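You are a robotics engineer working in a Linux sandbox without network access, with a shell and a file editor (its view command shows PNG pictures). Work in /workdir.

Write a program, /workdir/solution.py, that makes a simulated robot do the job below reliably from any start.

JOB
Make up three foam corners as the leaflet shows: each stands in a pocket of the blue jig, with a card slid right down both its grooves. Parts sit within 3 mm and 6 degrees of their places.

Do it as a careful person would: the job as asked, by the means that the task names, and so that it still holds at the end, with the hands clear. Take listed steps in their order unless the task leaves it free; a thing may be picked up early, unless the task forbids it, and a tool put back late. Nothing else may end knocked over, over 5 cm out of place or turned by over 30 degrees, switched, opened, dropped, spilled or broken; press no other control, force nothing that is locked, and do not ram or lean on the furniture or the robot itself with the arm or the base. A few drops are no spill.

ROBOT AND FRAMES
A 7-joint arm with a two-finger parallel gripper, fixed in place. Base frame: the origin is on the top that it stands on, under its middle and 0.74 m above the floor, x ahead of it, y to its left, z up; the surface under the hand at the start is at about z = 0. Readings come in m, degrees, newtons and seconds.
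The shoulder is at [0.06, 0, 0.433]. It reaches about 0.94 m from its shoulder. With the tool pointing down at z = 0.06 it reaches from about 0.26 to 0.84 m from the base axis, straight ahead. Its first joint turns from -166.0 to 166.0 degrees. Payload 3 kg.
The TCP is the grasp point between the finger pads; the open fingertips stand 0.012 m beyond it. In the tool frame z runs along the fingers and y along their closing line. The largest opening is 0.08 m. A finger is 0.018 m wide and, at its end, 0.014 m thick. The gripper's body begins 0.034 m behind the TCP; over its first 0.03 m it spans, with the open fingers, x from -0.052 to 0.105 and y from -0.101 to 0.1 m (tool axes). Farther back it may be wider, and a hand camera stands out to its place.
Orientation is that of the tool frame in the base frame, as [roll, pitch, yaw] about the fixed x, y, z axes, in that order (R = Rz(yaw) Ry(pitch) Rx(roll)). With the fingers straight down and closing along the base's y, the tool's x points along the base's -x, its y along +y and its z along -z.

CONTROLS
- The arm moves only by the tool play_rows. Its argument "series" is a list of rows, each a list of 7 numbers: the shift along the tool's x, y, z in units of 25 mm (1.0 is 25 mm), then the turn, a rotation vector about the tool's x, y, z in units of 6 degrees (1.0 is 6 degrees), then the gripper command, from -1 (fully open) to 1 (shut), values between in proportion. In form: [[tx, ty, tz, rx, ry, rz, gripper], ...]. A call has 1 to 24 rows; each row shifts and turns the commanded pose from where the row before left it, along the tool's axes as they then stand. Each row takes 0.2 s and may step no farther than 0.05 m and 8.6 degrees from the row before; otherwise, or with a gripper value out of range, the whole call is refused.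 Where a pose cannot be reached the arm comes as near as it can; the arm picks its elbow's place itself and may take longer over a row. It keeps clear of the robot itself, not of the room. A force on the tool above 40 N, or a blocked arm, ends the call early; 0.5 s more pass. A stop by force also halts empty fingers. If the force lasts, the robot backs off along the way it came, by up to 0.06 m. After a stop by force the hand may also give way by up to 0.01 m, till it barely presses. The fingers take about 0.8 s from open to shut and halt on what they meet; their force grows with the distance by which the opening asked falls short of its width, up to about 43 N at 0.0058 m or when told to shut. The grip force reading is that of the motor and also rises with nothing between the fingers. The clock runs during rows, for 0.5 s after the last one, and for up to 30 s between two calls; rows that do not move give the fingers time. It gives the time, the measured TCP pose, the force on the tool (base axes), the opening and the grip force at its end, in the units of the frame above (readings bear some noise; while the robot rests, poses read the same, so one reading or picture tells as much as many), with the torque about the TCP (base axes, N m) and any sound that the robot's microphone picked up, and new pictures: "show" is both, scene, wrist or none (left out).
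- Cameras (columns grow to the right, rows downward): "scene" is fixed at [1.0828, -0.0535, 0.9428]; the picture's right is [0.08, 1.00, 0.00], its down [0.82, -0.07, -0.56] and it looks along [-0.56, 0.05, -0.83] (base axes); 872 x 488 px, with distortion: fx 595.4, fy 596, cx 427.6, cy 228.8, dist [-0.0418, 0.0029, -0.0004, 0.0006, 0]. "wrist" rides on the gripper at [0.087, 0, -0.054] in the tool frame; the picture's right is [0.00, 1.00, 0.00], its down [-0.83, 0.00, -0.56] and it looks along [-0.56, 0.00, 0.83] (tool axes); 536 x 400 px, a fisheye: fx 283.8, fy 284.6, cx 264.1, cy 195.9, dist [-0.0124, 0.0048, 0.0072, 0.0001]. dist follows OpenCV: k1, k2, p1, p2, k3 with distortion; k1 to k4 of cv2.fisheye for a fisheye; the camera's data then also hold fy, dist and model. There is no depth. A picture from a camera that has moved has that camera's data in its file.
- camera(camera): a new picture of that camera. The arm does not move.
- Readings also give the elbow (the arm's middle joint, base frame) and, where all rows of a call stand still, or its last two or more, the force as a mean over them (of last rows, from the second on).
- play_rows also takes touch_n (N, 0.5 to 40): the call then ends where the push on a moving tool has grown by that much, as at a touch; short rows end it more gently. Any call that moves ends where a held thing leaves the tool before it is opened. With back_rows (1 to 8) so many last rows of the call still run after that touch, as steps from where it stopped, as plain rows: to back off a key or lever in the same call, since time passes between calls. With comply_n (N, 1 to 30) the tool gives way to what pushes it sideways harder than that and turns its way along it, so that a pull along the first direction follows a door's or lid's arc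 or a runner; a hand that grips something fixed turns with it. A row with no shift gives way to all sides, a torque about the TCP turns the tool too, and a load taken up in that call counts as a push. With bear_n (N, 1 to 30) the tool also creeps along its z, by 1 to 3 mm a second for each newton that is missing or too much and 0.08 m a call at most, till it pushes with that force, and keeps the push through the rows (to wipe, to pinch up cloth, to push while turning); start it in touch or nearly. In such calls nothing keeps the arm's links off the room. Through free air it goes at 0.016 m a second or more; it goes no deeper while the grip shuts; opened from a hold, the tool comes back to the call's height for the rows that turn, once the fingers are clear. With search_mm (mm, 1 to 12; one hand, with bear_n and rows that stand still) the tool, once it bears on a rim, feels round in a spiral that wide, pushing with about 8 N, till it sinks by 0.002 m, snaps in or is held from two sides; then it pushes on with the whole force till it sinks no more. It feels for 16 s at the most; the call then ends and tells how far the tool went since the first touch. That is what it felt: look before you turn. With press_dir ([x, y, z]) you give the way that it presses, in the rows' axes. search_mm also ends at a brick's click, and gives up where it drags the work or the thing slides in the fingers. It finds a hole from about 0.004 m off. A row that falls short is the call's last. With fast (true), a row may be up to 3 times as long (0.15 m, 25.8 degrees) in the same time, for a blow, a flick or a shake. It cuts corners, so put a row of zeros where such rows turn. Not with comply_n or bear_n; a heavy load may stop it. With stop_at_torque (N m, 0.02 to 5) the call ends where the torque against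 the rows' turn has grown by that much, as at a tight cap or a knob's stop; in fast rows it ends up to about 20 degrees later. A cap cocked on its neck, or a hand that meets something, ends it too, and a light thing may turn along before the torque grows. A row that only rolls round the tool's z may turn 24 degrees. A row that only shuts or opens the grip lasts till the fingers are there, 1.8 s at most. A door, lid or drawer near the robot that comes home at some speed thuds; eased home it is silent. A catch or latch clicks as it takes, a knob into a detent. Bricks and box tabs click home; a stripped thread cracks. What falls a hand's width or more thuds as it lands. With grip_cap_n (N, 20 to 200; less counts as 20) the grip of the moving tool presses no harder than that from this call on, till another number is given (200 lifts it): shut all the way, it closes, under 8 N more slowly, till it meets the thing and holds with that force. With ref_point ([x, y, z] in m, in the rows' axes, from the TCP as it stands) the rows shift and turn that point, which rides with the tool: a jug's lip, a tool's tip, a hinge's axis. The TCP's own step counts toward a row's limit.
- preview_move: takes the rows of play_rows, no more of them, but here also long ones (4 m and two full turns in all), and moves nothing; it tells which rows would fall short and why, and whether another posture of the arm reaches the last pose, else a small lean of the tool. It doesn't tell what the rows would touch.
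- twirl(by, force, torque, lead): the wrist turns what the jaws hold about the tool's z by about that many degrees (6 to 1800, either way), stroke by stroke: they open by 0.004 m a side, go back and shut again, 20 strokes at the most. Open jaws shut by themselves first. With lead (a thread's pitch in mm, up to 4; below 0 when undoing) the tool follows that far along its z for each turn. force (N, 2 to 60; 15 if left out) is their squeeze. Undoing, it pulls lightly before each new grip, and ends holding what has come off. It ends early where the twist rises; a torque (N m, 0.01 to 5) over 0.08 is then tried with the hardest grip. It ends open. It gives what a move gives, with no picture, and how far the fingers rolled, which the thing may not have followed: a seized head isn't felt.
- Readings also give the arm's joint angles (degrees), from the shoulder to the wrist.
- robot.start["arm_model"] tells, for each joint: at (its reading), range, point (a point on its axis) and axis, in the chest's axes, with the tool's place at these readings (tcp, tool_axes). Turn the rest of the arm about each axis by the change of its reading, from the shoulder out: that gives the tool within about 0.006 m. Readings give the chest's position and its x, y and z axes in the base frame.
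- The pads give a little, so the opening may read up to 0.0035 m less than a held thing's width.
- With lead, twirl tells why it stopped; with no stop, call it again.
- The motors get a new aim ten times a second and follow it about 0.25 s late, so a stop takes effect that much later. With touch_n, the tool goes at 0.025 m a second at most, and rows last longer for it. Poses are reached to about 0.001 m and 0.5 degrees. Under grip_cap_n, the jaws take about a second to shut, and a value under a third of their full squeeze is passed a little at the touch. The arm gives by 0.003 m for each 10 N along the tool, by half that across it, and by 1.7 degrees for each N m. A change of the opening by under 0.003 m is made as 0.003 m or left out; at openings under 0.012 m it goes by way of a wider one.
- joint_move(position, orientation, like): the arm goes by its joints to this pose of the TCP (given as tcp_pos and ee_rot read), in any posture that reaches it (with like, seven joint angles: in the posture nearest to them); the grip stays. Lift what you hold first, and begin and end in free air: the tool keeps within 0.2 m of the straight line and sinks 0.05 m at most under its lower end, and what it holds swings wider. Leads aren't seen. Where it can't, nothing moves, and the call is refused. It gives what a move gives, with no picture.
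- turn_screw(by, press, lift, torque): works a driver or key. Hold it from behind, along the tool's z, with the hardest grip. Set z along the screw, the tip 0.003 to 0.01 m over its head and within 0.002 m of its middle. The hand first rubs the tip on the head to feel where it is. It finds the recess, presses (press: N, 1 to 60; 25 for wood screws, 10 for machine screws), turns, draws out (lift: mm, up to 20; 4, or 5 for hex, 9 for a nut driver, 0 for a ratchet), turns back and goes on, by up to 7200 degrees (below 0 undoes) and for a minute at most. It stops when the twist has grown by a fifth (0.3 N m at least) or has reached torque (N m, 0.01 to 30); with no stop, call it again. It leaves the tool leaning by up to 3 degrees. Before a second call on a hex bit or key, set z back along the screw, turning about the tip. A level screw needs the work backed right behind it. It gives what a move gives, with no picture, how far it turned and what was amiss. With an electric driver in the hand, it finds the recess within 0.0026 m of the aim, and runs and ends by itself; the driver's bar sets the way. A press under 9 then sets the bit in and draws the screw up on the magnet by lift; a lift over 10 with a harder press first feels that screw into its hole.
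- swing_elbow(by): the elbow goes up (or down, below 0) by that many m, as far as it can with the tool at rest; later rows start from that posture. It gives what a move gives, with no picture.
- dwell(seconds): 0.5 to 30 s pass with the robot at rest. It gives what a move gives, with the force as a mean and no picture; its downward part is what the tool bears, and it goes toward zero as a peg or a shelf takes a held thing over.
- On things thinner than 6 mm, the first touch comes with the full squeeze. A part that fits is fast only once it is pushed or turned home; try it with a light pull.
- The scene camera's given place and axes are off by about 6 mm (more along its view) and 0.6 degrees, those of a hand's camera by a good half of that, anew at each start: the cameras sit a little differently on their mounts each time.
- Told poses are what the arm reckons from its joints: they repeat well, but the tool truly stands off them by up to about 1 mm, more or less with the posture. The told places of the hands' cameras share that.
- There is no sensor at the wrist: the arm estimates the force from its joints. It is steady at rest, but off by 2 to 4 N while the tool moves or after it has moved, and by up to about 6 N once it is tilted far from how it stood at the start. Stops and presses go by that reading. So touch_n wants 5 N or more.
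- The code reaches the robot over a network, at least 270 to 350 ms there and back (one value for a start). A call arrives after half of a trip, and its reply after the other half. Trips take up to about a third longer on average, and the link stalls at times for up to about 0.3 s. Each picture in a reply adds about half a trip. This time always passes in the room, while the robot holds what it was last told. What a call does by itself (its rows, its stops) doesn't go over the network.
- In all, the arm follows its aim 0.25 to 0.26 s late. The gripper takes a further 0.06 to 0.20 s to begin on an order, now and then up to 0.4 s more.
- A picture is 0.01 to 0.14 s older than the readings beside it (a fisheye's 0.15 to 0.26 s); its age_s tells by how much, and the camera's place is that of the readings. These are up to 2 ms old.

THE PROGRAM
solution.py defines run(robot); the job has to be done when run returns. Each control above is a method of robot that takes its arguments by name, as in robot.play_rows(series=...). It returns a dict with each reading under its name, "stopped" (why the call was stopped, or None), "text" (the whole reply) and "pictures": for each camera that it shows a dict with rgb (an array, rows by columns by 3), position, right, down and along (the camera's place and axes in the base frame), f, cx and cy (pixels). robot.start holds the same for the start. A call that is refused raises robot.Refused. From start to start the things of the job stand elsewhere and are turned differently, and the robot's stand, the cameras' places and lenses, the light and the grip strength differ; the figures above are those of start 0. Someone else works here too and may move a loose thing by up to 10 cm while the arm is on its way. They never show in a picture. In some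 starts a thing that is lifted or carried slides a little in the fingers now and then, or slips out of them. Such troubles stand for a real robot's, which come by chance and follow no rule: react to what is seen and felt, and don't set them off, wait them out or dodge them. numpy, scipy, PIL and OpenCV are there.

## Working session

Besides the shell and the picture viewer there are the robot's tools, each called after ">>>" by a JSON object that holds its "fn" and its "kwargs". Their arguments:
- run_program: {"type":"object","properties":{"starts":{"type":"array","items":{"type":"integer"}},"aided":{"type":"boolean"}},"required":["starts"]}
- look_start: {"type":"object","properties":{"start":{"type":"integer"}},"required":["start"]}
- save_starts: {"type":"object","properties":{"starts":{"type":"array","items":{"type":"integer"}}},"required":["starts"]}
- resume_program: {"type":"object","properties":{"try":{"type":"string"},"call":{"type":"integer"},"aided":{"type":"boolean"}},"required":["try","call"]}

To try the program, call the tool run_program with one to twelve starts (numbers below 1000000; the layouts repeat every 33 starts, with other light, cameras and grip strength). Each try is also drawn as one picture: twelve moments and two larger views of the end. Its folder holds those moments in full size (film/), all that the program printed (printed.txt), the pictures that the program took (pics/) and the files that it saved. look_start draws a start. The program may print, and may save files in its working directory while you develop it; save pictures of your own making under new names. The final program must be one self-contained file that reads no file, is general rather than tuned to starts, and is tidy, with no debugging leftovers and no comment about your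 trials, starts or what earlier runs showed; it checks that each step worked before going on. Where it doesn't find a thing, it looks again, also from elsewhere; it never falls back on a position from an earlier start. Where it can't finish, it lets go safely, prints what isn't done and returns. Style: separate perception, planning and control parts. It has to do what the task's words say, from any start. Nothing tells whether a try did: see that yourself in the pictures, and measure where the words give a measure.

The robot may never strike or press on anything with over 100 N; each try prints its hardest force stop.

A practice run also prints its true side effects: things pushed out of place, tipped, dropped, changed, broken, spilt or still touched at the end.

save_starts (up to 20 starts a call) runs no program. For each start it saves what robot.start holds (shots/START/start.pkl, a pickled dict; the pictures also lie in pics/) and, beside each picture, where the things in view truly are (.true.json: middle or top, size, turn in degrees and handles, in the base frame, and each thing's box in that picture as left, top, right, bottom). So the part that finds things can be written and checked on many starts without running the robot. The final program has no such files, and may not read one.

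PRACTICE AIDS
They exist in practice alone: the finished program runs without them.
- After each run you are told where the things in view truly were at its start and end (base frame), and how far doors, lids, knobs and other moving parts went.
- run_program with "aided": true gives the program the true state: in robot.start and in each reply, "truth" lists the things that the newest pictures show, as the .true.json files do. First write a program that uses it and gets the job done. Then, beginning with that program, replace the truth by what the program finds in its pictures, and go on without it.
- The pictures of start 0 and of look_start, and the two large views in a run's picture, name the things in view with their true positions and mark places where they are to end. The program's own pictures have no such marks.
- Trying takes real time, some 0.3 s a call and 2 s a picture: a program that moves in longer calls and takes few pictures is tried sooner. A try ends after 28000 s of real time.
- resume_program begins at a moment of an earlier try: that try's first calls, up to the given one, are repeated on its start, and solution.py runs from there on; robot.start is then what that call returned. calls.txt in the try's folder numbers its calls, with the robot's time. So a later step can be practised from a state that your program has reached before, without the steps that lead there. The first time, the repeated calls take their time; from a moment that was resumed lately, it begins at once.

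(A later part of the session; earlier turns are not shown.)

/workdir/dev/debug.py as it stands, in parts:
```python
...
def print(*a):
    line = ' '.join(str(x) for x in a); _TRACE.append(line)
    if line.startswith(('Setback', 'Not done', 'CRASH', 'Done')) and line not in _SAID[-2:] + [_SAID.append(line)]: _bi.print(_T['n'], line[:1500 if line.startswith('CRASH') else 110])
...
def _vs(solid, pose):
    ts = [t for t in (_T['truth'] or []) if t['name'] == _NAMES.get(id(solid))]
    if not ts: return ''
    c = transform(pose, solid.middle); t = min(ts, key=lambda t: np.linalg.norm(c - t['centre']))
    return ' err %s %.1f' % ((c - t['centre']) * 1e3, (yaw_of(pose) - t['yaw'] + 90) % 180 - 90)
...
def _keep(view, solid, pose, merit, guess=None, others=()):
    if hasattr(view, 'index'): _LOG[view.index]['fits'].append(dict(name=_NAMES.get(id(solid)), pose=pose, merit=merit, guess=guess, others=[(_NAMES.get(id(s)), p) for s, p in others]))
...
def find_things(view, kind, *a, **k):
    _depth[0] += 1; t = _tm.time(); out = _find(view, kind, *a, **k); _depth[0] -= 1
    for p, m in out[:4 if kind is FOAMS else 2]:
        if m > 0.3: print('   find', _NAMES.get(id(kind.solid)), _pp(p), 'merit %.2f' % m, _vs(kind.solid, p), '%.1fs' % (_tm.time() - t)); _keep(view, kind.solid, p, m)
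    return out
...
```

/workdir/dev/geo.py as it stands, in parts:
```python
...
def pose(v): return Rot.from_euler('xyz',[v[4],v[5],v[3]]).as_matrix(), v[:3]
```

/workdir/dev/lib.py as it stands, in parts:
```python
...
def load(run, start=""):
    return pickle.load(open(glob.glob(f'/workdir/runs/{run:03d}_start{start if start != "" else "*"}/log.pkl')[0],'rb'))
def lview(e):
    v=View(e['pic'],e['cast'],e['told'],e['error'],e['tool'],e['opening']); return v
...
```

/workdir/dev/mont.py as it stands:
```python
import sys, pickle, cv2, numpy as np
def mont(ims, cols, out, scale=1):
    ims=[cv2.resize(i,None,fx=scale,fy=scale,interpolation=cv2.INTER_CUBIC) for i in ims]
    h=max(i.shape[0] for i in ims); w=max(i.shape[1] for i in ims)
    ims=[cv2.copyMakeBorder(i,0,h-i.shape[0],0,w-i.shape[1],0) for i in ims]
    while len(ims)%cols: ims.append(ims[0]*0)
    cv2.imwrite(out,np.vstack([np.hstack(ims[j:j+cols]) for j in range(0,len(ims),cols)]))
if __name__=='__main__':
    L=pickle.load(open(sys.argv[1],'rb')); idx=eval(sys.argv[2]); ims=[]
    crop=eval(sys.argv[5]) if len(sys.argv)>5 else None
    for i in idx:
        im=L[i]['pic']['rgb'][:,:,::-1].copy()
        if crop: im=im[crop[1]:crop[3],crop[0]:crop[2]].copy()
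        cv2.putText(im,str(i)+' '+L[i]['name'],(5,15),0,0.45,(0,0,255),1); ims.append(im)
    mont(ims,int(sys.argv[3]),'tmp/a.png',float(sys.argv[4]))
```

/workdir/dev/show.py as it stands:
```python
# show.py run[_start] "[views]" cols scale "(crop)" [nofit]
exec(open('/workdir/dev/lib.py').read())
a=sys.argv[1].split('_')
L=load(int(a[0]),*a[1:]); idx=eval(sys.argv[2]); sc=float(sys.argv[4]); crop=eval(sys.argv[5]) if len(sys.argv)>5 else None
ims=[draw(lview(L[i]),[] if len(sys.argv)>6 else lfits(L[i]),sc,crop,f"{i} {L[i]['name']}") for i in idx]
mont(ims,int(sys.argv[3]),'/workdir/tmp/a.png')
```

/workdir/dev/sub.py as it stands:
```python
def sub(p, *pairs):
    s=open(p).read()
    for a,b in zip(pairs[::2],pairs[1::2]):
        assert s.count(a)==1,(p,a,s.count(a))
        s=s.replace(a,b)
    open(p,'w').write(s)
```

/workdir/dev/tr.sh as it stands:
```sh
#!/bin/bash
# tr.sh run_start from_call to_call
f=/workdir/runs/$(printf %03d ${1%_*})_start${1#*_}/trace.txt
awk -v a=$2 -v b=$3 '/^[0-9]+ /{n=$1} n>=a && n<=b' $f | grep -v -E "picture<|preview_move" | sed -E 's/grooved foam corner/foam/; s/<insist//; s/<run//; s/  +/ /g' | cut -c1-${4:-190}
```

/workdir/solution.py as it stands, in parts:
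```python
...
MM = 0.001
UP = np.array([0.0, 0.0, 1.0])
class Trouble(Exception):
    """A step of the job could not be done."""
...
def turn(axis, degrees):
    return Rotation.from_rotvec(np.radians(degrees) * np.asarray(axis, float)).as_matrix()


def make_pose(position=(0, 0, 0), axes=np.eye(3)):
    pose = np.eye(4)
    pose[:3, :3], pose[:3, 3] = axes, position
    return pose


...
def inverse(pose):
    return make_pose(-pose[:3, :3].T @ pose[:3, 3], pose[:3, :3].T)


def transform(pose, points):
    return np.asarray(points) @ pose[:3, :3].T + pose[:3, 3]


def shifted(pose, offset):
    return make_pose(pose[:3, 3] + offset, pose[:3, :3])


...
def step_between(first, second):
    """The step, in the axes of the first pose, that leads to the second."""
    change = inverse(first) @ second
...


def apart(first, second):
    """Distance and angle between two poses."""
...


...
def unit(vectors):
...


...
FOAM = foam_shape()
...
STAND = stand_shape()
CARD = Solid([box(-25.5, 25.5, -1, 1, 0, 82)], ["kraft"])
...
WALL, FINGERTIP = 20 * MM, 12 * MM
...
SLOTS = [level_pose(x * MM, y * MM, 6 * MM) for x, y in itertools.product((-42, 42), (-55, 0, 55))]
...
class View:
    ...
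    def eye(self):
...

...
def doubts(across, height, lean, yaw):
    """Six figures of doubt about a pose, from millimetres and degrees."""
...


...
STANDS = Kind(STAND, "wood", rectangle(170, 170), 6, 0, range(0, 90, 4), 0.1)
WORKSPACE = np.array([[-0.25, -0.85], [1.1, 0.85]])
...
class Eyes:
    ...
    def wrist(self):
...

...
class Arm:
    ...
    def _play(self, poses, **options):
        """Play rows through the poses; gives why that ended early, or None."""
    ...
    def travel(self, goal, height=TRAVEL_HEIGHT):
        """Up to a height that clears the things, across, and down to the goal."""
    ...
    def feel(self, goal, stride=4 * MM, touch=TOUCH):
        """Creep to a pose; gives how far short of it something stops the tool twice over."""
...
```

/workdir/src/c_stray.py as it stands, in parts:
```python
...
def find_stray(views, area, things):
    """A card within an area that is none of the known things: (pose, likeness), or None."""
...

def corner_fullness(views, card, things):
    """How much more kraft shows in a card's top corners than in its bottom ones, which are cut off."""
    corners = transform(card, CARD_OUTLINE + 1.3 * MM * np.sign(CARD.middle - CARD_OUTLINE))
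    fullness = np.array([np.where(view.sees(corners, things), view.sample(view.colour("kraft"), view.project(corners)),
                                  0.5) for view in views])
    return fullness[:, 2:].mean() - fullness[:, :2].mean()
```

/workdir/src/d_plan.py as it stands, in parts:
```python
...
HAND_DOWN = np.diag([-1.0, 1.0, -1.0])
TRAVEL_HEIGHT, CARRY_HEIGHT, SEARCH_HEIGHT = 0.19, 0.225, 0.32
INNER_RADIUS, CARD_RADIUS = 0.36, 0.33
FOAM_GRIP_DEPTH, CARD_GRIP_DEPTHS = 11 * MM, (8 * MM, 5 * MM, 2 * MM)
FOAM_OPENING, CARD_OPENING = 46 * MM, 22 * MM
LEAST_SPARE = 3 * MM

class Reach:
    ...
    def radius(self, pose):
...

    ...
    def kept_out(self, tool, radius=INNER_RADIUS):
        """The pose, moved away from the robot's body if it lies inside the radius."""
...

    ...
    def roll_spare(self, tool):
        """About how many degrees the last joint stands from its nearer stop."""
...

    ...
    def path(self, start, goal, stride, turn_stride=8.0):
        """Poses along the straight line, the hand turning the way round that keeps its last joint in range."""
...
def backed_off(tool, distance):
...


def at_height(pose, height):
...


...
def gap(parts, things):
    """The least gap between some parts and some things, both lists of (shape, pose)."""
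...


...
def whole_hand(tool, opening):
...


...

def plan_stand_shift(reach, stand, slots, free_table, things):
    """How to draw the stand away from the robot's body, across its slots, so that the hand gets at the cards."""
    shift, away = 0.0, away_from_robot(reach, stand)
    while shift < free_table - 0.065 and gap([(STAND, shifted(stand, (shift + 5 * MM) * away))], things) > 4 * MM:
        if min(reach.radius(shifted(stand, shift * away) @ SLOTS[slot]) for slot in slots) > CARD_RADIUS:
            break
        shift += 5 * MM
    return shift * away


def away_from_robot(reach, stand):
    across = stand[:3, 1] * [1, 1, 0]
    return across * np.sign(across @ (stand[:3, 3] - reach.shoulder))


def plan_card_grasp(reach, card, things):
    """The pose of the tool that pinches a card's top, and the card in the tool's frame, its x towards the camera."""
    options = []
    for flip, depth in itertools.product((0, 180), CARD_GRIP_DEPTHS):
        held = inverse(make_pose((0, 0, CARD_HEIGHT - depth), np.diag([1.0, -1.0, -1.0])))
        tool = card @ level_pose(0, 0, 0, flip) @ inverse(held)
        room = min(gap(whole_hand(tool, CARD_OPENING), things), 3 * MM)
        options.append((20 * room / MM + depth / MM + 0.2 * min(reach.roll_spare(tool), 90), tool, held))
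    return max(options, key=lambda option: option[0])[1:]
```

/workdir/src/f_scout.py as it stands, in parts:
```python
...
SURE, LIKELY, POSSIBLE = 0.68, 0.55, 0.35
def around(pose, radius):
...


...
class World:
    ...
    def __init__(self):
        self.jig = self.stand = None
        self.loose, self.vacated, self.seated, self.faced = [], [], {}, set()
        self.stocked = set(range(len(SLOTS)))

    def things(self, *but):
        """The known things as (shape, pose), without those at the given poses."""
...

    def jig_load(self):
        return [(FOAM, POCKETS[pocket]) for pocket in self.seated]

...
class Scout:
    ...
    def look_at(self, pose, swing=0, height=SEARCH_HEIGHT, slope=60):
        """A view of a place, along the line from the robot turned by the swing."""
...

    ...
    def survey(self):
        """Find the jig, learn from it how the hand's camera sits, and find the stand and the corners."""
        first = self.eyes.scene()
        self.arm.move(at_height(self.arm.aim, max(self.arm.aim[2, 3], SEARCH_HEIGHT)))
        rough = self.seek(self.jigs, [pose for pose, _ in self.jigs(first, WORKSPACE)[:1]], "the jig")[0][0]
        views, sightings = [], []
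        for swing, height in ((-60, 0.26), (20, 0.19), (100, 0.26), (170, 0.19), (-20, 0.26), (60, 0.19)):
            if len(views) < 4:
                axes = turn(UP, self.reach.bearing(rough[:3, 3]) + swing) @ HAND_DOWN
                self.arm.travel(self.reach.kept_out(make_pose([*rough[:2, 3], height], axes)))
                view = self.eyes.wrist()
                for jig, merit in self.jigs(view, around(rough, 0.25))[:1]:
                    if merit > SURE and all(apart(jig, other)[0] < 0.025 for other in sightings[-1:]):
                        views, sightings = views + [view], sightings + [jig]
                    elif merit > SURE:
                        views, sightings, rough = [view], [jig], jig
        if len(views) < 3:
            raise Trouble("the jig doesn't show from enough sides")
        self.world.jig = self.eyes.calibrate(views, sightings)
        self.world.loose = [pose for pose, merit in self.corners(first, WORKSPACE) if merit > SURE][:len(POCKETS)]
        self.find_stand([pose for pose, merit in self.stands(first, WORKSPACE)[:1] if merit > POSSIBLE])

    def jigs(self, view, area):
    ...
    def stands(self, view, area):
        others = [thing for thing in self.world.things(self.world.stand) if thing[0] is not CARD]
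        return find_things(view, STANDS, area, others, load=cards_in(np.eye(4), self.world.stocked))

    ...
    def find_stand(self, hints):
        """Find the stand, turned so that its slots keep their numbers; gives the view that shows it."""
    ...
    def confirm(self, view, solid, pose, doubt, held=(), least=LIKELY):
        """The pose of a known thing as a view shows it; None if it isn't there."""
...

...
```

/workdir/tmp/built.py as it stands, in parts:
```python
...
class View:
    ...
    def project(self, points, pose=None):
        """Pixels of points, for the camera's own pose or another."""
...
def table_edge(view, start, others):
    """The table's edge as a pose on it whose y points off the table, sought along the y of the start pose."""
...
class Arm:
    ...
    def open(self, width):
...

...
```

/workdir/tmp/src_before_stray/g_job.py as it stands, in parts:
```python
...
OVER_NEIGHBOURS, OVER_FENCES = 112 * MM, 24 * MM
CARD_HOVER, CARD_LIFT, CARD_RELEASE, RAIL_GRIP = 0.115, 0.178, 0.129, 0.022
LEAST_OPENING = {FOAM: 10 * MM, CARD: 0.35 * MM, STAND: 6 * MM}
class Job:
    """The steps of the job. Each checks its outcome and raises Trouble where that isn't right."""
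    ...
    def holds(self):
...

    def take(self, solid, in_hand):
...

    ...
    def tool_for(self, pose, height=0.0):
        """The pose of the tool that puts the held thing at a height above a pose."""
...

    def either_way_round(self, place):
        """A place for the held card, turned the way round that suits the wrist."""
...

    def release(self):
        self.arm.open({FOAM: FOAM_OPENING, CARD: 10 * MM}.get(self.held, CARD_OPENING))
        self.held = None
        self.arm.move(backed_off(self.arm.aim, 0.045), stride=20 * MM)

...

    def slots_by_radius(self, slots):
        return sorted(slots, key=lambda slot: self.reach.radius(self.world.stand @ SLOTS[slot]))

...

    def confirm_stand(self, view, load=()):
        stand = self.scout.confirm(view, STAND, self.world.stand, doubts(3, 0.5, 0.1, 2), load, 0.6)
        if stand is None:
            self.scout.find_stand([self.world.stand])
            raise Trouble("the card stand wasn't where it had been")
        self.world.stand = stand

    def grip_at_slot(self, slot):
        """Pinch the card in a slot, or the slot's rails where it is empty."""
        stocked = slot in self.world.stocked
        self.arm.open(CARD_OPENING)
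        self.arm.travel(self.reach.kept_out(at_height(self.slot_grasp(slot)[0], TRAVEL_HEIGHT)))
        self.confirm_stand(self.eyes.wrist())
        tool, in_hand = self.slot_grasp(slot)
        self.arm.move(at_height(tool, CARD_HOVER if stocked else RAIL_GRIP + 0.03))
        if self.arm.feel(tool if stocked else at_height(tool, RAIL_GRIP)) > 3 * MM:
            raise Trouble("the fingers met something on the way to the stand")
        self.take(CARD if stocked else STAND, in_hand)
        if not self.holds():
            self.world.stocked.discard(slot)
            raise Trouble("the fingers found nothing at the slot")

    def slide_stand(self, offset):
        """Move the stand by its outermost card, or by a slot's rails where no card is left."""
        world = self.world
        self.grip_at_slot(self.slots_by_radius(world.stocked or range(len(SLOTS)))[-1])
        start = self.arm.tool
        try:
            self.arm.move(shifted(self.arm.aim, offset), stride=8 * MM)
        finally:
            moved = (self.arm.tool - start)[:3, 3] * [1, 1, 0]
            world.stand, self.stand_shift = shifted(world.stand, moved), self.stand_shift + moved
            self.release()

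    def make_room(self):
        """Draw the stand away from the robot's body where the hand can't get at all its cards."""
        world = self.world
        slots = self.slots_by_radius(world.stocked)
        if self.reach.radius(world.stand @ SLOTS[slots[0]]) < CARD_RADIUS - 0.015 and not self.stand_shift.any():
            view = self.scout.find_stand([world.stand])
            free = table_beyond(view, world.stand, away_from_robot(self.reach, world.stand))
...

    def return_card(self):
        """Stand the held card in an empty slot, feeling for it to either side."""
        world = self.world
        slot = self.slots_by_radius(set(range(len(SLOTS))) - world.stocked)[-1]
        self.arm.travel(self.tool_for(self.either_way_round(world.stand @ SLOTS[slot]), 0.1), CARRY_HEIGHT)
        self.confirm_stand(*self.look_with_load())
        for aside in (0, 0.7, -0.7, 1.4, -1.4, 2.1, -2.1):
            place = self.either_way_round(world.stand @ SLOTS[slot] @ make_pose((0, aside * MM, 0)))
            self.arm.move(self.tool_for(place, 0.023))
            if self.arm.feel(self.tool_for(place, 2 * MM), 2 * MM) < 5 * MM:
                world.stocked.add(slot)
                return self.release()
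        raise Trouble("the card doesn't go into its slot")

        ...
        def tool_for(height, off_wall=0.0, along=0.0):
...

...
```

View /workdir/tmp/a.png

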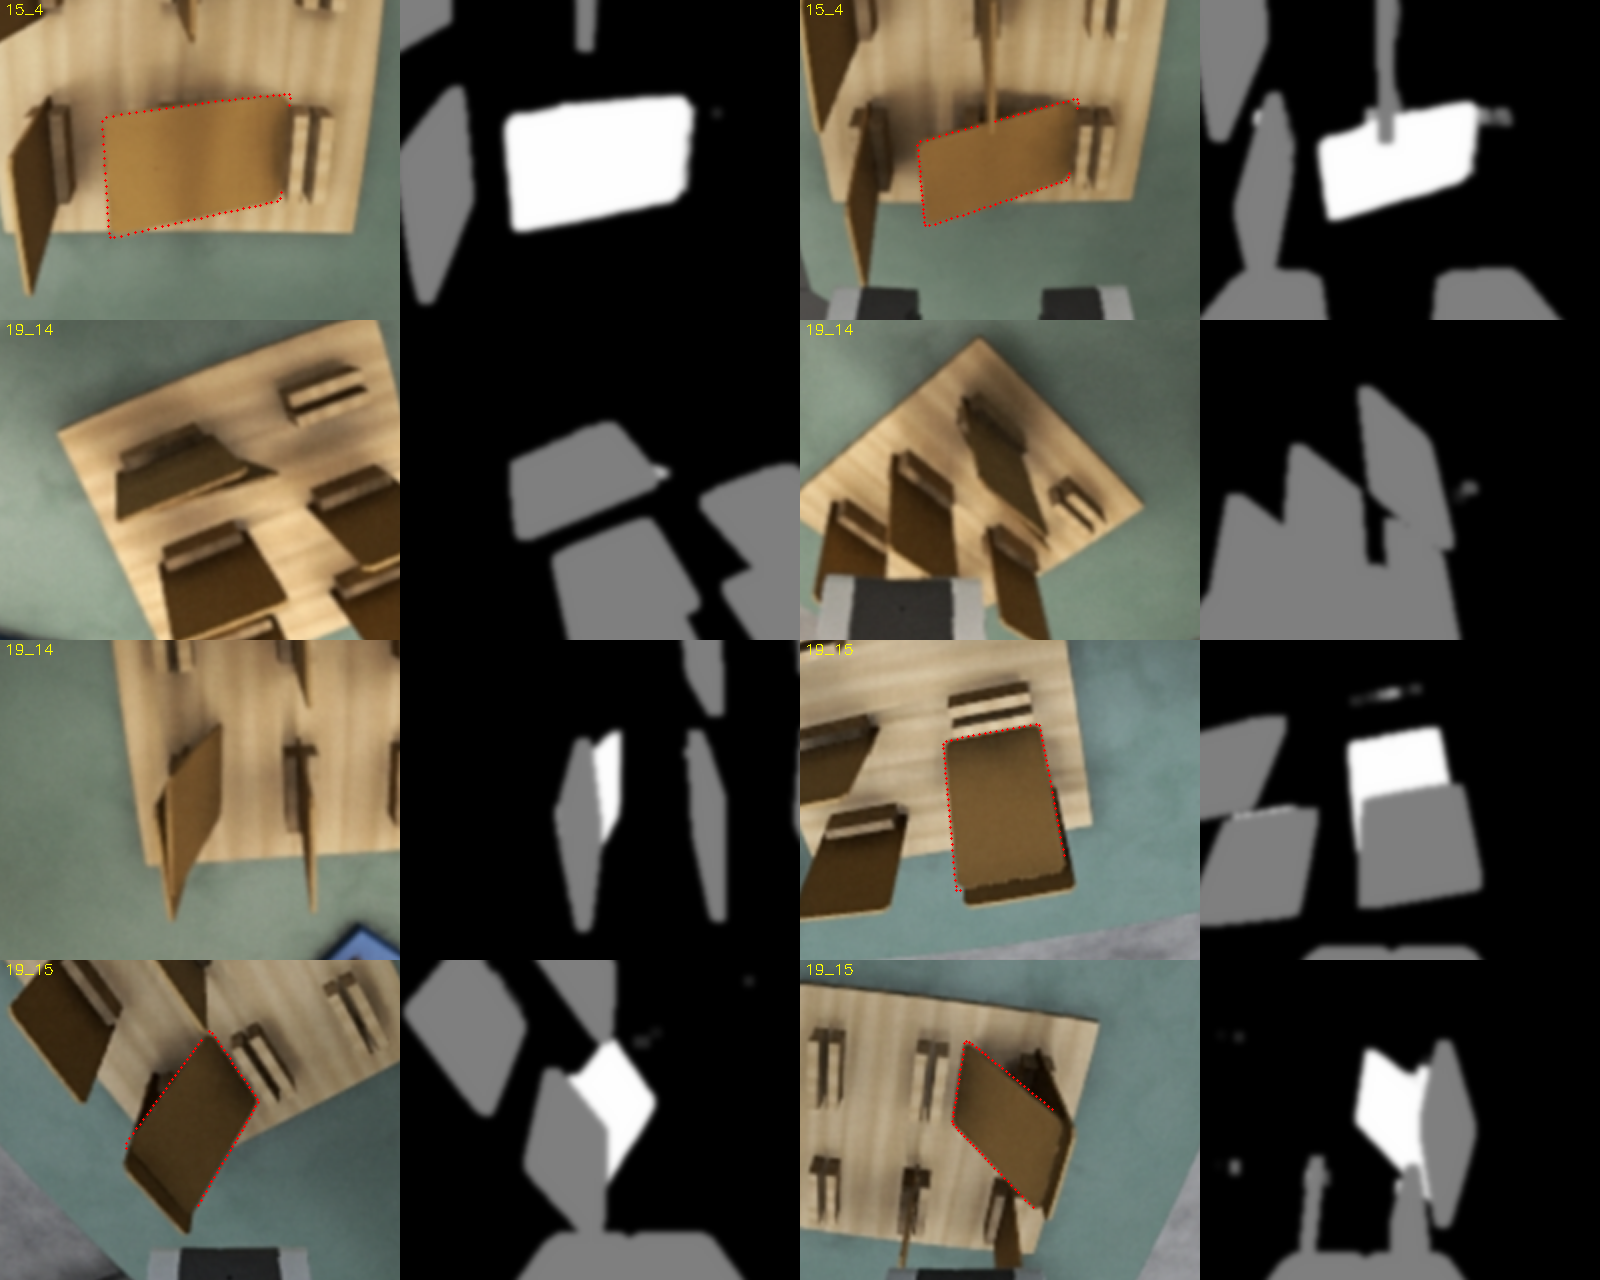

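```bash
cd /workdir; cat > tmp/t.py <<'E'
exec(open('/workdir/dev/lib.py').read())
ims=[]
def crop(e,c,w=70,h=60,s=5):
    v=lview(e); u=v.project(np.array(c)); x,y=int(u[0]),int(u[1])
    return cv2.resize(e['pic']['rgb'][max(0,y-h):y+h,max(0,x-w):x+w,::-1],None,fx=s,fy=s,interpolation=cv2.INTER_CUBIC)
L=load(15,4); ims+=[crop(L[i],[0.034,0.377,0.024]) for i in (32,33)]
L=load(19,15); ims+=[crop(L[i],[0.136,0.413,0.052]) for i in (27,29)]
mont(ims,2,'tmp/a.png')
for i in (32,33): print([t for t in load(15,4)[i]['truth'] if 'card' in t['name']])
E
python3 tmp/t.py | cut -c1-1500
```

```text
[{'name': 'kraft facing card', 'centre': [0.118, 0.443, 0.047], 'size': [0.051, 0.002, 0.082], 'yaw': 180.0, 'tilt': 0, 'foot_top_z': [0.006, 0.088]}, {'name': 'kraft facing card', 'centre': [0.118, 0.386, 0.047], 'size': [0.051, 0.002, 0.082], 'yaw': -179.0, 'tilt': 3, 'foot_top_z': [0.006, 0.088]}, {'name': 'kraft facing card', 'centre': [0.422, 0.44, 0.073], 'size': [0.051, 0.002, 0.082], 'yaw': 165.0, 'tilt': 0, 'foot_top_z': [0.032, 0.114]}, {'name': 'kraft facing card', 'centre': [0.034, 0.439, 0.047], 'size': [0.051, 0.002, 0.082], 'yaw': -179.0, 'tilt': 3, 'foot_top_z': [0.006, 0.088]}, {'name': 'kraft facing card', 'centre': [0.034, 0.377, 0.024], 'size': [0.051, 0.002, 0.082], 'yaw': -179.0, 'tilt': 115, 'foot_top_z': [0.006, 0.043]}, {'name': 'kraft facing card', 'centre': [0.446, 0.398, 0.073], 'size': [0.051, 0.002, 0.082], 'yaw': 75.0, 'tilt': 0, 'foot_top_z': [0.032, 0.114]}, {'name': 'card stand', 'centre': [0.077, 0.387, 0.012], 'size': [0.17, 0.17, 0.024], 'yaw': -179.0, 'tilt': 0, 'foot_top_z': [0.0, 0.024]}]
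[{'name': 'kraft facing card', 'centre': [0.118, 0.443, 0.047], 'size': [0.051, 0.002, 0.082], 'yaw': 180.0, 'tilt': 0, 'foot_top_z': [0.006, 0.088]}, {'name': 'kraft facing card', 'centre': [0.118, 0.386, 0.047], 'size': [0.051, 0.002, 0.082], 'yaw': -179.0, 'tilt': 3, 'foot_top_z': [0.006, 0.088]}, {'name': 'kraft facing card', 'centre': [0.422, 0.44, 0.073], 'size': [0.051, 0.002, 0.082], 'yaw': 165.0, 'tilt': 0, 'foot_top_z': [0.032, 0.114]}, {'name': 'kraft facing card', 'centre': [0.034, 0.439, 0.047], 'size': [0.051, 0.002, 0.082], 'yaw': -179.0, 'tilt': 3, 'foot_top_z': [0.006, 0.088]}, {'name': 'kraft facing card', 'centre': [0.034, 0.377, 0.024], 'size': [0.051, 0.002, 0.082], 'yaw': -179.0, 'tilt': 115, 'foot_top_z': [0.006, 0.043]}, {'name': 'kraft facing card', 'centre': [0.446, 0.398, 0.073], 'size': [0.051, 0.002, 0.082], 'yaw': 75.0, 'tilt': 0, 'foot_top_z': [0.032, 0.114]}, {'name': 'card stand', 'centre': [0.077, 0.387, 0.012], 'size': [0.17, 0.17, 0.024], 'yaw': -179.0, 'tilt': 0, 'foot_top_z': [0.0, 0.024]}]
```

View /workdir/tmp/a.png

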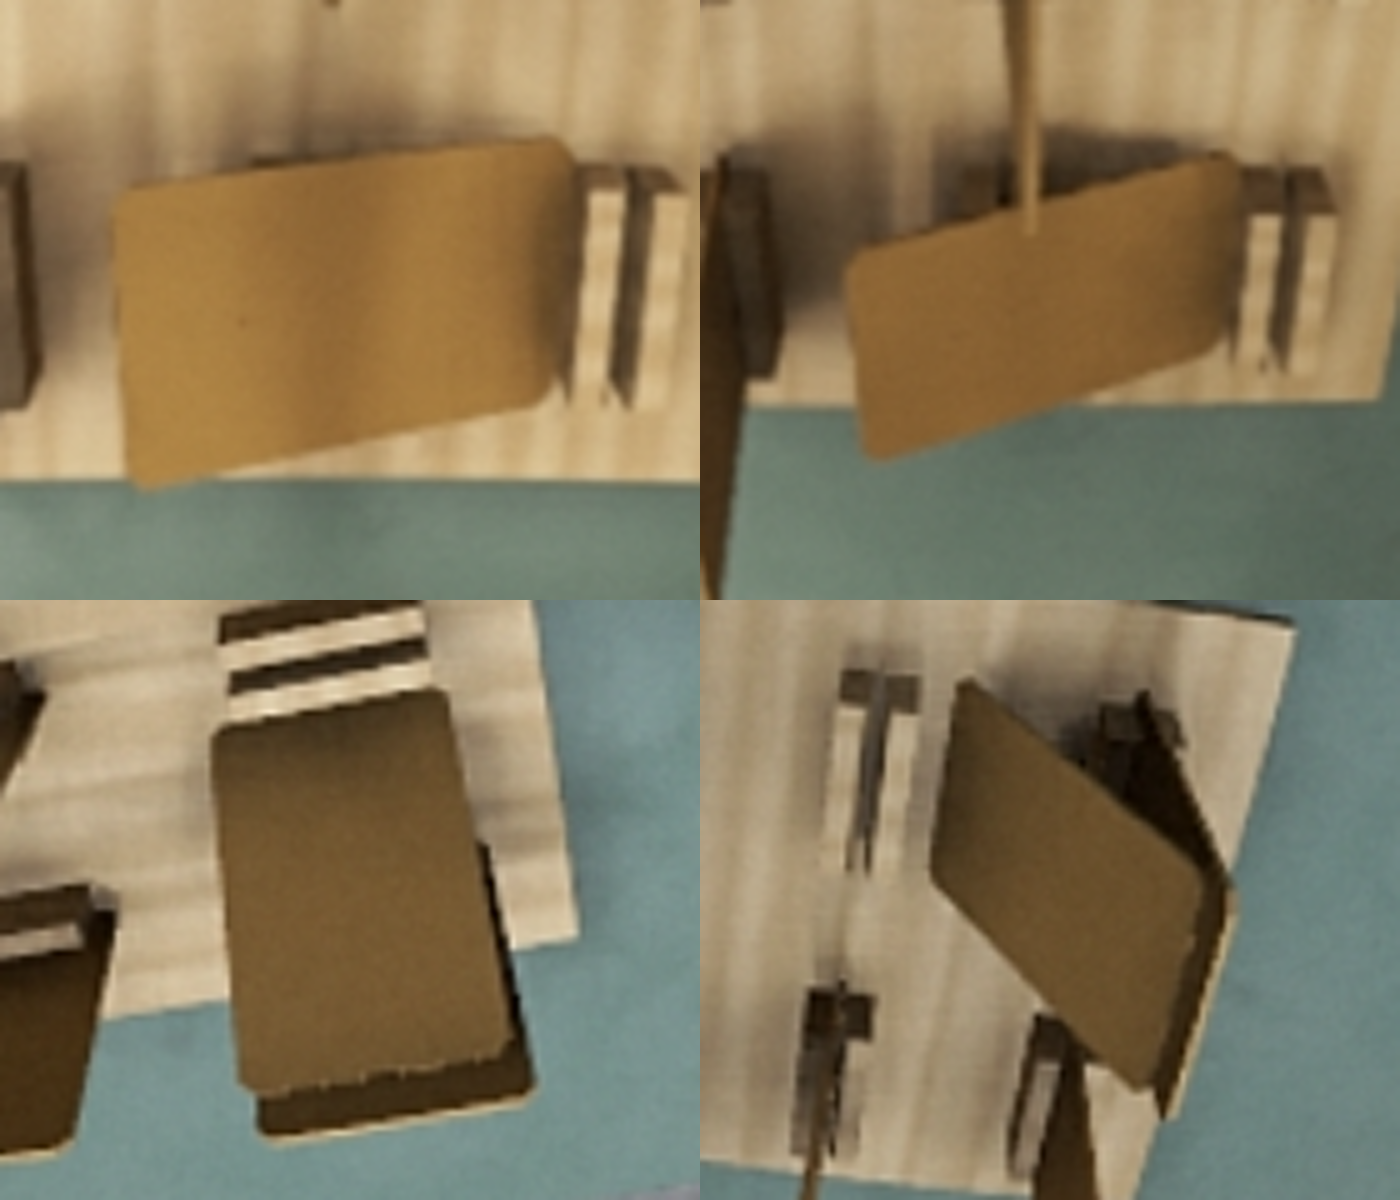

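```bash
cd /workdir; cat > tmp/e.py <<'E'
exec(open('dev/sub.py').read())
s=open('src/c_stray.py').read()
s=s[:s.index('\n\ndef corner_fullness')]
open('src/c_stray.py','w').write(s)
s=open('src/d_plan.py').read()
a=s.index('def plan_stand_shift'); b=s.index('def plan_card_grasp')
s=s[:a]+'''def away_from_robot(reach, stand):
    """The level direction across the stand's slots that leads away from the robot."""
    across = stand[:3, 1] * [1, 1, 0]
    return across * np.sign(across @ (stand[:3, 3] - reach.shoulder))


def inside_edge(edge, pose):
    """How far a place lies within the table's edge."""
    return -transform(inverse(edge), pose[:3, 3])[1]


def plan_card_order(reach, stand, slots, jig):
    """Slots in the order to empty them: the outer line first, and in each line the one nearer to the jig."""
    away = stand[:3, :3].T @ away_from_robot(reach, stand)
    return sorted(slots, key=lambda slot: (-round(SLOTS[slot][:3, 3] @ away, 3), apart(stand @ SLOTS[slot], jig)[0]))


def plan_stand_shift(reach, stand, slots, edge, things):
    """How to draw the stand away from the robot's body so that the hand gets at the cards in these slots."""
    def innermost(shift):
        return min(reach.radius(shifted(stand, shift * away) @ SLOTS[slot]) for slot in slots)

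    shift, away = 0.0, away_from_robot(reach, stand)
    if innermost(shift) < CARD_RADIUS - 0.015:
        while (innermost(shift) < CARD_RADIUS and inside_edge(edge, shifted(stand, shift * away)) > 0.07
               and gap([(STAND, shifted(stand, (shift + 5 * MM) * away))], things) > 4 * MM):
            shift += 5 * MM
    return shift * away


def plan_rail_grasp(reach, stand, shift, things):
    """The pose of the tool that pinches a slot's rails and has room to slide the stand; None if there is none."""
    options = []
    for slot, flip in itertools.product(SLOTS, (0, 180)):
        tool = at_height(stand @ slot, RAIL_GRIP) @ make_pose(axes=turn(UP, flip) @ HAND_DOWN)
        way = [shifted(tool, part * shift) for part in np.linspace(0, 1, 5)]
        room = min(gap(whole_hand(pose, RAIL_OPENING), things) for pose in way)
        if room > 5 * MM and reach.roll_spare(tool) > 15:
            options.append((3 * min(room, 0.015) + reach.radius(way[-1]) + 1e-4 * reach.roll_spare(tool), tool))
    return max(options, key=lambda option: option[0])[1] if options else None


'''+s[b:]
open('src/d_plan.py','w').write(s)
sub('src/d_plan.py','FOAM_OPENING, CARD_OPENING = 46 * MM, 22 * MM\n','FOAM_OPENING, CARD_OPENING, RAIL_OPENING, RAIL_GRIP = 46 * MM, 22 * MM, 30 * MM, 22 * MM\n')
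sub('src/f_scout.py','self.jig = self.stand = None','self.jig = self.stand = self.edge = None',
'''        self.find_stand([pose for pose, merit in self.stands(first, WORKSPACE)[:1] if merit > POSSIBLE])
''','''        view = self.find_stand([pose for pose, merit in self.stands(first, WORKSPACE)[:1] if merit > POSSIBLE])
        away = away_from_robot(self.reach, self.world.stand)
        self.find_edge(view, make_pose(self.world.stand[:3, 3], np.c_[np.cross(away, UP), away, UP]))

    def find_edge(self, view, start):
        """Find the table's edge along the y of a pose on the table."""
        for swing in (0, 60, -60, None):
            edge = table_edge(view, start, self.world.things())
            if edge is not None:
                self.world.edge = edge
                return
            if swing is not None:
                view = self.look_at(start @ make_pose((0, 0.15, 0)), swing)
        raise Trouble("the table's edge doesn't show")
''',
'''    def jig_load(self):''','''    def apart_from_stand(self):
        return [thing for thing in self.things(self.stand) if thing[0] is not CARD]

    def jig_load(self):''',
'''        others = [thing for thing in self.world.things(self.world.stand) if thing[0] is not CARD]
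        return find_things(view, STANDS, area, others, load''','''        return find_things(view, STANDS, area, self.world.apart_from_stand(), load''')
s=open('src/g_job.py').read()
a=s.index('    def slots_by_radius'); b=s.index('    def return_card')
s=s[:a]+'''    def confirm_stand(self, view, load=()):
        stand = self.scout.confirm(view, STAND, self.world.stand, doubts(3, 0.5, 0.1, 2), load, 0.5)
        if stand is None:
            self.scout.find_stand([self.world.stand])
            raise Trouble("the card stand wasn't where it had been")
        self.world.stand = stand

    def slide_stand(self, offset):
        """Move the stand by what the fingers hold of it."""
        start = self.arm.tool
        try:
            self.arm.move(shifted(self.arm.aim, offset), stride=8 * MM)
        finally:
            moved = (self.arm.tool - start)[:3, 3] * [1, 1, 0]
            self.world.stand, self.stand_shift = shifted(self.world.stand, moved), self.stand_shift + moved

    def put_stand_back(self):
        """Slide the empty stand back to its place by a slot's rails; gives whether it was out of place."""
        world = self.world
        if np.linalg.norm(self.stand_shift) < 0.012 or world.stocked:
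            return False
        self.confirm_stand(self.scout.look_at(world.stand, height=TRAVEL_HEIGHT))
        for part in (1, 0.75, 0.5):
            tool = plan_rail_grasp(self.reach, world.stand, -part * self.stand_shift, world.apart_from_stand())
            if tool is not None:
                break
        else:
            raise Trouble("the hand has no room to slide the card stand back")
        self.arm.open(RAIL_OPENING)
        self.arm.travel(backed_off(tool, 0.03))
        if self.arm.feel(tool) > 3 * MM:
            raise Trouble("the fingers met something on the way to the card stand")
        self.take(STAND, np.eye(4))
        try:
            if not self.holds():
                raise Trouble("the fingers missed the card stand's rails")
            self.slide_stand(-part * self.stand_shift)
        finally:
            self.release()
        self.confirm_stand(self.scout.look_at(world.stand, height=TRAVEL_HEIGHT))
        return True

    # ---- Cards

    def grip_card(self, tool, in_hand):
        """Come along the fingers onto a card and pinch it."""
        self.arm.move(backed_off(tool, 0.035))
        if self.arm.feel(tool) > 3 * MM:
            raise Trouble("the fingers met something on the way to the card")
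        self.take(CARD, in_hand)
        if self.arm.opening > ONE_CARD:
            self.release()
            raise Trouble("the fingers closed on more than one card")

    def pick_card(self):
        """Take the next card from the stand, first drawing the stand out by it if the one after needs room."""
        world = self.world
        if not world.stocked:
            raise Trouble("no card is left in the stand")
        slots = plan_card_order(self.reach, world.stand, world.stocked, world.jig)
        corners = [thing for thing in world.things() if thing[0] is FOAM]
        self.arm.open(CARD_OPENING)
        tool = plan_card_grasp(self.reach, world.stand @ SLOTS[slots[0]], corners)[0]
        self.arm.travel(self.reach.kept_out(at_height(tool, TRAVEL_HEIGHT)))
        self.confirm_stand(self.eyes.wrist())
        self.grip_card(*plan_card_grasp(self.reach, world.stand @ SLOTS[slots[0]], corners))
        if not self.holds():
            world.stocked.remove(slots[0])
            raise Trouble("the fingers found no card in the slot")
        self.slide_stand(plan_stand_shift(self.reach, world.stand, slots[:2], world.edge, world.apart_from_stand()))
        world.stocked.remove(slots[0])
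        self.arm.move(shifted(self.arm.aim, 0.025 * UP), stride=10 * MM)
        outward = away_from_robot(self.reach, world.stand) * np.clip(inside_edge(world.edge, self.arm.aim) - 0.1, 0, 0.025)
        clear = shifted(self.arm.aim, outward)
        self.arm.move(clear, at_height(clear, CARD_LIFT if world.stocked else CARD_HOVER), stride=25 * MM)
        if not self.holds():
            raise Trouble("the card has slipped from the fingers")

'''+s[b:]
open('src/g_job.py','w').write(s)
sub('src/g_job.py','CARD_HOVER, CARD_LIFT, CARD_RELEASE, RAIL_GRIP = 0.115, 0.178, 0.129, 0.022','CARD_HOVER, CARD_LIFT, CARD_RELEASE, ONE_CARD = 0.115, 0.178, 0.129, 2.5 * MM',
'{FOAM: FOAM_OPENING, CARD: 10 * MM}.get(self.held, CARD_OPENING)','{FOAM: FOAM_OPENING, CARD: 10 * MM, STAND: RAIL_OPENING}[self.held]',
'slot = self.slots_by_radius(set(range(len(SLOTS))) - world.stocked)[-1]','slot = plan_card_order(self.reach, world.stand, set(range(len(SLOTS))) - world.stocked, world.jig)[0]')
E
python3 tmp/e.py
cat > dev/exp5.py <<'E'

def _cards(): return [(t['centre'],t['yaw'],t['tilt']) for t in _T['truth'] if 'facing' in t['name'] and t['tilt']>5]
def _run(robot):
    job=Job(robot); arm,world,scout,reach=job.arm,job.world,job.scout,job.reach
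    scout.survey(); job.pick_card()
    spot=world.edge@make_pose((0.06,-0.09,0.0))
    place=job.either_way_round(spot)
    arm.travel(job.tool_for(place,0.003)); arm.move(job.tool_for(place@make_pose(axes=turn([1,0,0],0)),0.003))
    arm.open(0.04); job.held=None
    arm.move(shifted(arm.aim,world.edge[:3,1]*0.035)); arm.move(backed_off(arm.aim,0.05))
    def look(at):
        V=[scout.look_at(at,sw,0.2) for sw in (0,70,-70)]
        card,m=find_stray(V,around(at,0.2),world.things())
        _keep(V[0],CARD,card,m)
        print('Done stray',step_between(world.edge,card@make_pose(CARD.middle))[:3]*1e3,'merit %.2f'%m,_vs(CARD,card),_cards()); return card
    card=look(spot)
    for force,move in ((6,(-0.04,0,0)),(12,(0.0,0,30))):
        mid=transform(card,CARD.middle); way=unit(card[:3,2]*[1,1,0]); way*=np.sign(way@world.edge[:3,1])
        tool=make_pose(mid*[1,1,0]+FINGERTIP*UP-0.015*way,np.c_[-way,np.cross(way,-UP)*-1*-1,-UP])
        tool[:3,1]=np.cross(tool[:3,2],tool[:3,0])
        arm.open(0.016); arm.travel(shifted(tool,0.015*UP)); print('Done short',arm.feel(shifted(tool,-0.003*UP),2*MM,6)*1e3,arm.tool[:3,3]*1e3)
        goal=shifted(arm.aim,world.edge[:3,:3]@[move[0],move[1],0]); goal[:3,:3]=turn(UP,move[2])@goal[:3,:3]
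        print('Done drag',arm._play(reach.path(arm.aim,goal,4*MM,3),bear_n=force),arm.reply['ft_force'],arm.reply['text'][-300:])
        arm.aim=arm.tool; arm.move(backed_off(arm.aim,0.03))
        card=look(card)
E
cat src/*.py dev/debug.py dev/exp5.py > solution.py
```

```text
(no output)
```

>>> {"fn": "run_program", "kwargs": {"starts": [2], "aided": true}}

```text
start 2: the program ran to its end; ended at 86 s after 35 calls; force stops 0; side effects: none; picture: runs/020_start2/film.png
truly, at the start (base frame, m): corner jig middle [0.421, 0.312, 0.015], turned 93.0 degrees; grooved foam corner middle [0.846, 0.168, 0.056], turned -16.0 degrees; kraft facing card middle [0.167, 0.344, 0.047], turned 180.0 degrees; kraft facing card middle [0.167, 0.285, 0.047], turned 180.0 degrees; grooved foam corner middle [0.655, 0.226, 0.056], turned -91.0 degrees; kraft facing card middle [0.167, 0.234, 0.047], turned 180.0 degrees; kraft facing card middle [0.083, 0.34, 0.047], turned 180.0 degrees; grooved foam corner middle [0.74, 0.416, 0.055], turned -6.0 degrees; kraft facing card middle [0.083, 0.285, 0.047], turned 180.0 degrees; kraft facing card middle [0.083, 0.23, 0.047], turned 180.0 degrees; card stand middle [0.125, 0.287, 0.012], turned 180.0 degrees; corner leaflet middle [0.464, -0.008, 0.133], turned 177.0 degrees
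truly, at the end (base frame, m): corner jig middle [0.421, 0.312, 0.015], turned 93.0 degrees; grooved foam corner middle [0.846, 0.168, 0.056], turned -16.0 degrees; kraft facing card middle [0.185, 0.45, 0.001], turned 180.0 degrees; kraft facing card middle [0.167, 0.286, 0.047], turned -180.0 degrees; grooved foam corner middle [0.655, 0.226, 0.056], turned -91.0 degrees; kraft facing card middle [0.167, 0.234, 0.047], turned -180.0 degrees; kraft facing card middle [0.083, 0.341, 0.047], turned -180.0 degrees; grooved foam corner middle [0.74, 0.416, 0.055], turned -6.0 degrees; kraft facing card middle [0.083, 0.286, 0.047], turned -180.0 degrees; kraft facing card middle [0.083, 0.231, 0.047], turned -180.0 degrees; card stand middle [0.125, 0.287, 0.012], turned -180.0 degrees
35 CRASH Traceback (most recent call last):
  File "solution.py", line 1800, in run
    try: _run(_Robot(robot))
         ~~~~^^^^^^^^^^^^^^^
  File "solution.py", line 1818, in _run
    card=look(spot)
  File "solution.py", line 1815, in look
    card,m=find_stray(V,around(at,0.2),world.things())
    ^^^^^^
TypeError: cannot unpack non-iterable NoneType object
```

```bash
cd /workdir; dev/tr.sh 20_2 14 40 170; python3 dev/show.py 20_2 "[-3,-2,-1]" 3 1.0 None nofit
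```

```text
14 41s move<travel<look_at n23 p[114.7 356.4 319.9] r[-179.8, -4.3, -99.1] w80.1 F[0.8, 0.1, 1.3] q[ 25 -37 59 155 37 57 -28] 
15 43s travel<look_at<seek n0 p[114.8 356. 319.8] r[-179.9, -4.3, -99.4] w80.1 F[0.1, 0.6, 1.1] q[ 68 -21 14 158 7 48 -5] out of reach, approached as far as the arm can: 
 VIEW 6 wrist
 find card stand (124.7 287.2 -0.7 y-0.0 t0.0) merit 0.87 err [-0.3 0.2 -0.7] -0.0 2.0s
 find card stand (104.1 287.0 -0.1 y0.0 t0.0) merit 0.33 err [-20.9 -0. -0.1] 0.0 2.0s
17 48s open<pick_card n2 p[114.7 356.1 319.9] r[-179.9, -4.3, -99.4] w22.1 F[0.1, 0.5, 1.0] q[ 68 -21 15 158 7 48 -5] 
18 52s move<travel<pick_card n14 p[167.2 343.7 189.4] r[179.8, 0.1, 0.4] w22.1 F[-0.2, 0.5, 1.6] q[ 71 2 1 163 0 15 -108] 
 VIEW 7 wrist
 locate card stand (124.9 286.9 -0.0 y-0.0 t0.0) merit 0.90 moved [ 0.2 -0.3 -0. ] [ 0. 0. -0.] err [-0.1 -0.1 -0. ] -0.0
20 54s move<grip_card<pick_card n2 p[166.6 341.8 115.2] r[179.8, 0.1, 0.2] w22.1 F[-0.1, 0.0, 0.7] q[ 73 19 0 160 2 1 -109] 
21 57s feel<grip_card<pick_card n9 p[166.8 342.4 79.9] r[-179.7, 0.0, -0.2] w22.1 F[0.2, 0.6, 0.8] q[ 72 27 0 157 2 -5 -108] 
22 59s pinch<take<grip_card n2 p[166.8 342.2 79.9] r[-179.8, 0.0, -0.1] w1.6 F[0.3, 0.1, 0.8] q[ 73 27 0 157 2 -5 -108] 
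23 60s move<pick_card n3 p[166.6 342.3 104.3] r[-179.8, 0.0, -0.2] w1.6 F[1.3, 0.2, -0.9] q[ 73 22 0 159 1 -1 -108] 
24 62s move<pick_card n5 p[167. 366.9 178.2] r[-179.7, 0.0, -0.2] w1.6 F[0.8, 0.0, -0.3] q[ 73 7 1 159 0 14 -106] 
25 64s move<travel n8 p[184.4 410.8 77.2] r[180.0, 0.1, -0.1] w1.6 F[0.3, 0.2, 0.0] q[ 74 31 0 145 2 4 -108] 
26 66s move n1 p[184.5 410.6 77. ] r[-179.9, 0.1, -0.1] w1.6 F[0.1, -0.1, -0.1] q[ 74 31 0 145 2 4 -108] 
27 67s open n2 p[184.5 410.7 77. ] r[-179.9, 0.1, -0.1] w40.6 F[0.1, -0.1, -0.1] q[ 74 31 0 145 2 4 -108] 
28 68s move n1 p[184.9 445.2 76.7] r[179.9, 0.1, -0.1] w40.6 F[-0.1, 0.0, 0.4] q[ 75 33 0 139 2 8 -107] 
29 70s move n2 p[184.9 445.5 126.5] r[-179.9, 0.1, -0.1] w40.6 F[2.2, 1.1, -0.1] q[ 76 24 -1 142 3 14 -108] 
30 74s move<travel<look_at n18 p[164.5 346.1 199.8] r[-179.8, -4.2, -106.8] w40.6 F[0.5, 1.2, 0.2] q[ 82 0 -8 160 0 23 0] 
 VIEW 8 wrist
32 78s move<travel<look_at n12 p[239.1 369.2 199.9] r[-179.9, -4.4, -36.8] w40.6 F[-0.7, 1.1, -0.5] q[ 81 6 -16 154 -7 21 -71] 
 VIEW 9 wrist
34 85s move<travel<look_at n22 p[116.4 408.6 200. ] r[-179.9, -4.2, -176.9] w40.6 F[1.4, -1.1, 0.5] q[ 94 6 -11 153 14 22 67] 
 VIEW 10 wrist
CRASH Traceback (most recent call last):
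 File "solution.py", line 1800, in run
 try: _run(_Robot(robot))
 ~~~~^^^^^^^^^^^^^^^
 File "solution.py", line 1818, in _run
 card=look(spot)
 File "solution.py", line 1815, in look
 card,m=find_stray(V,around(at,0.2),world.things())
 ^^^^^^
TypeError: cannot unpack non-iterable NoneType object
```

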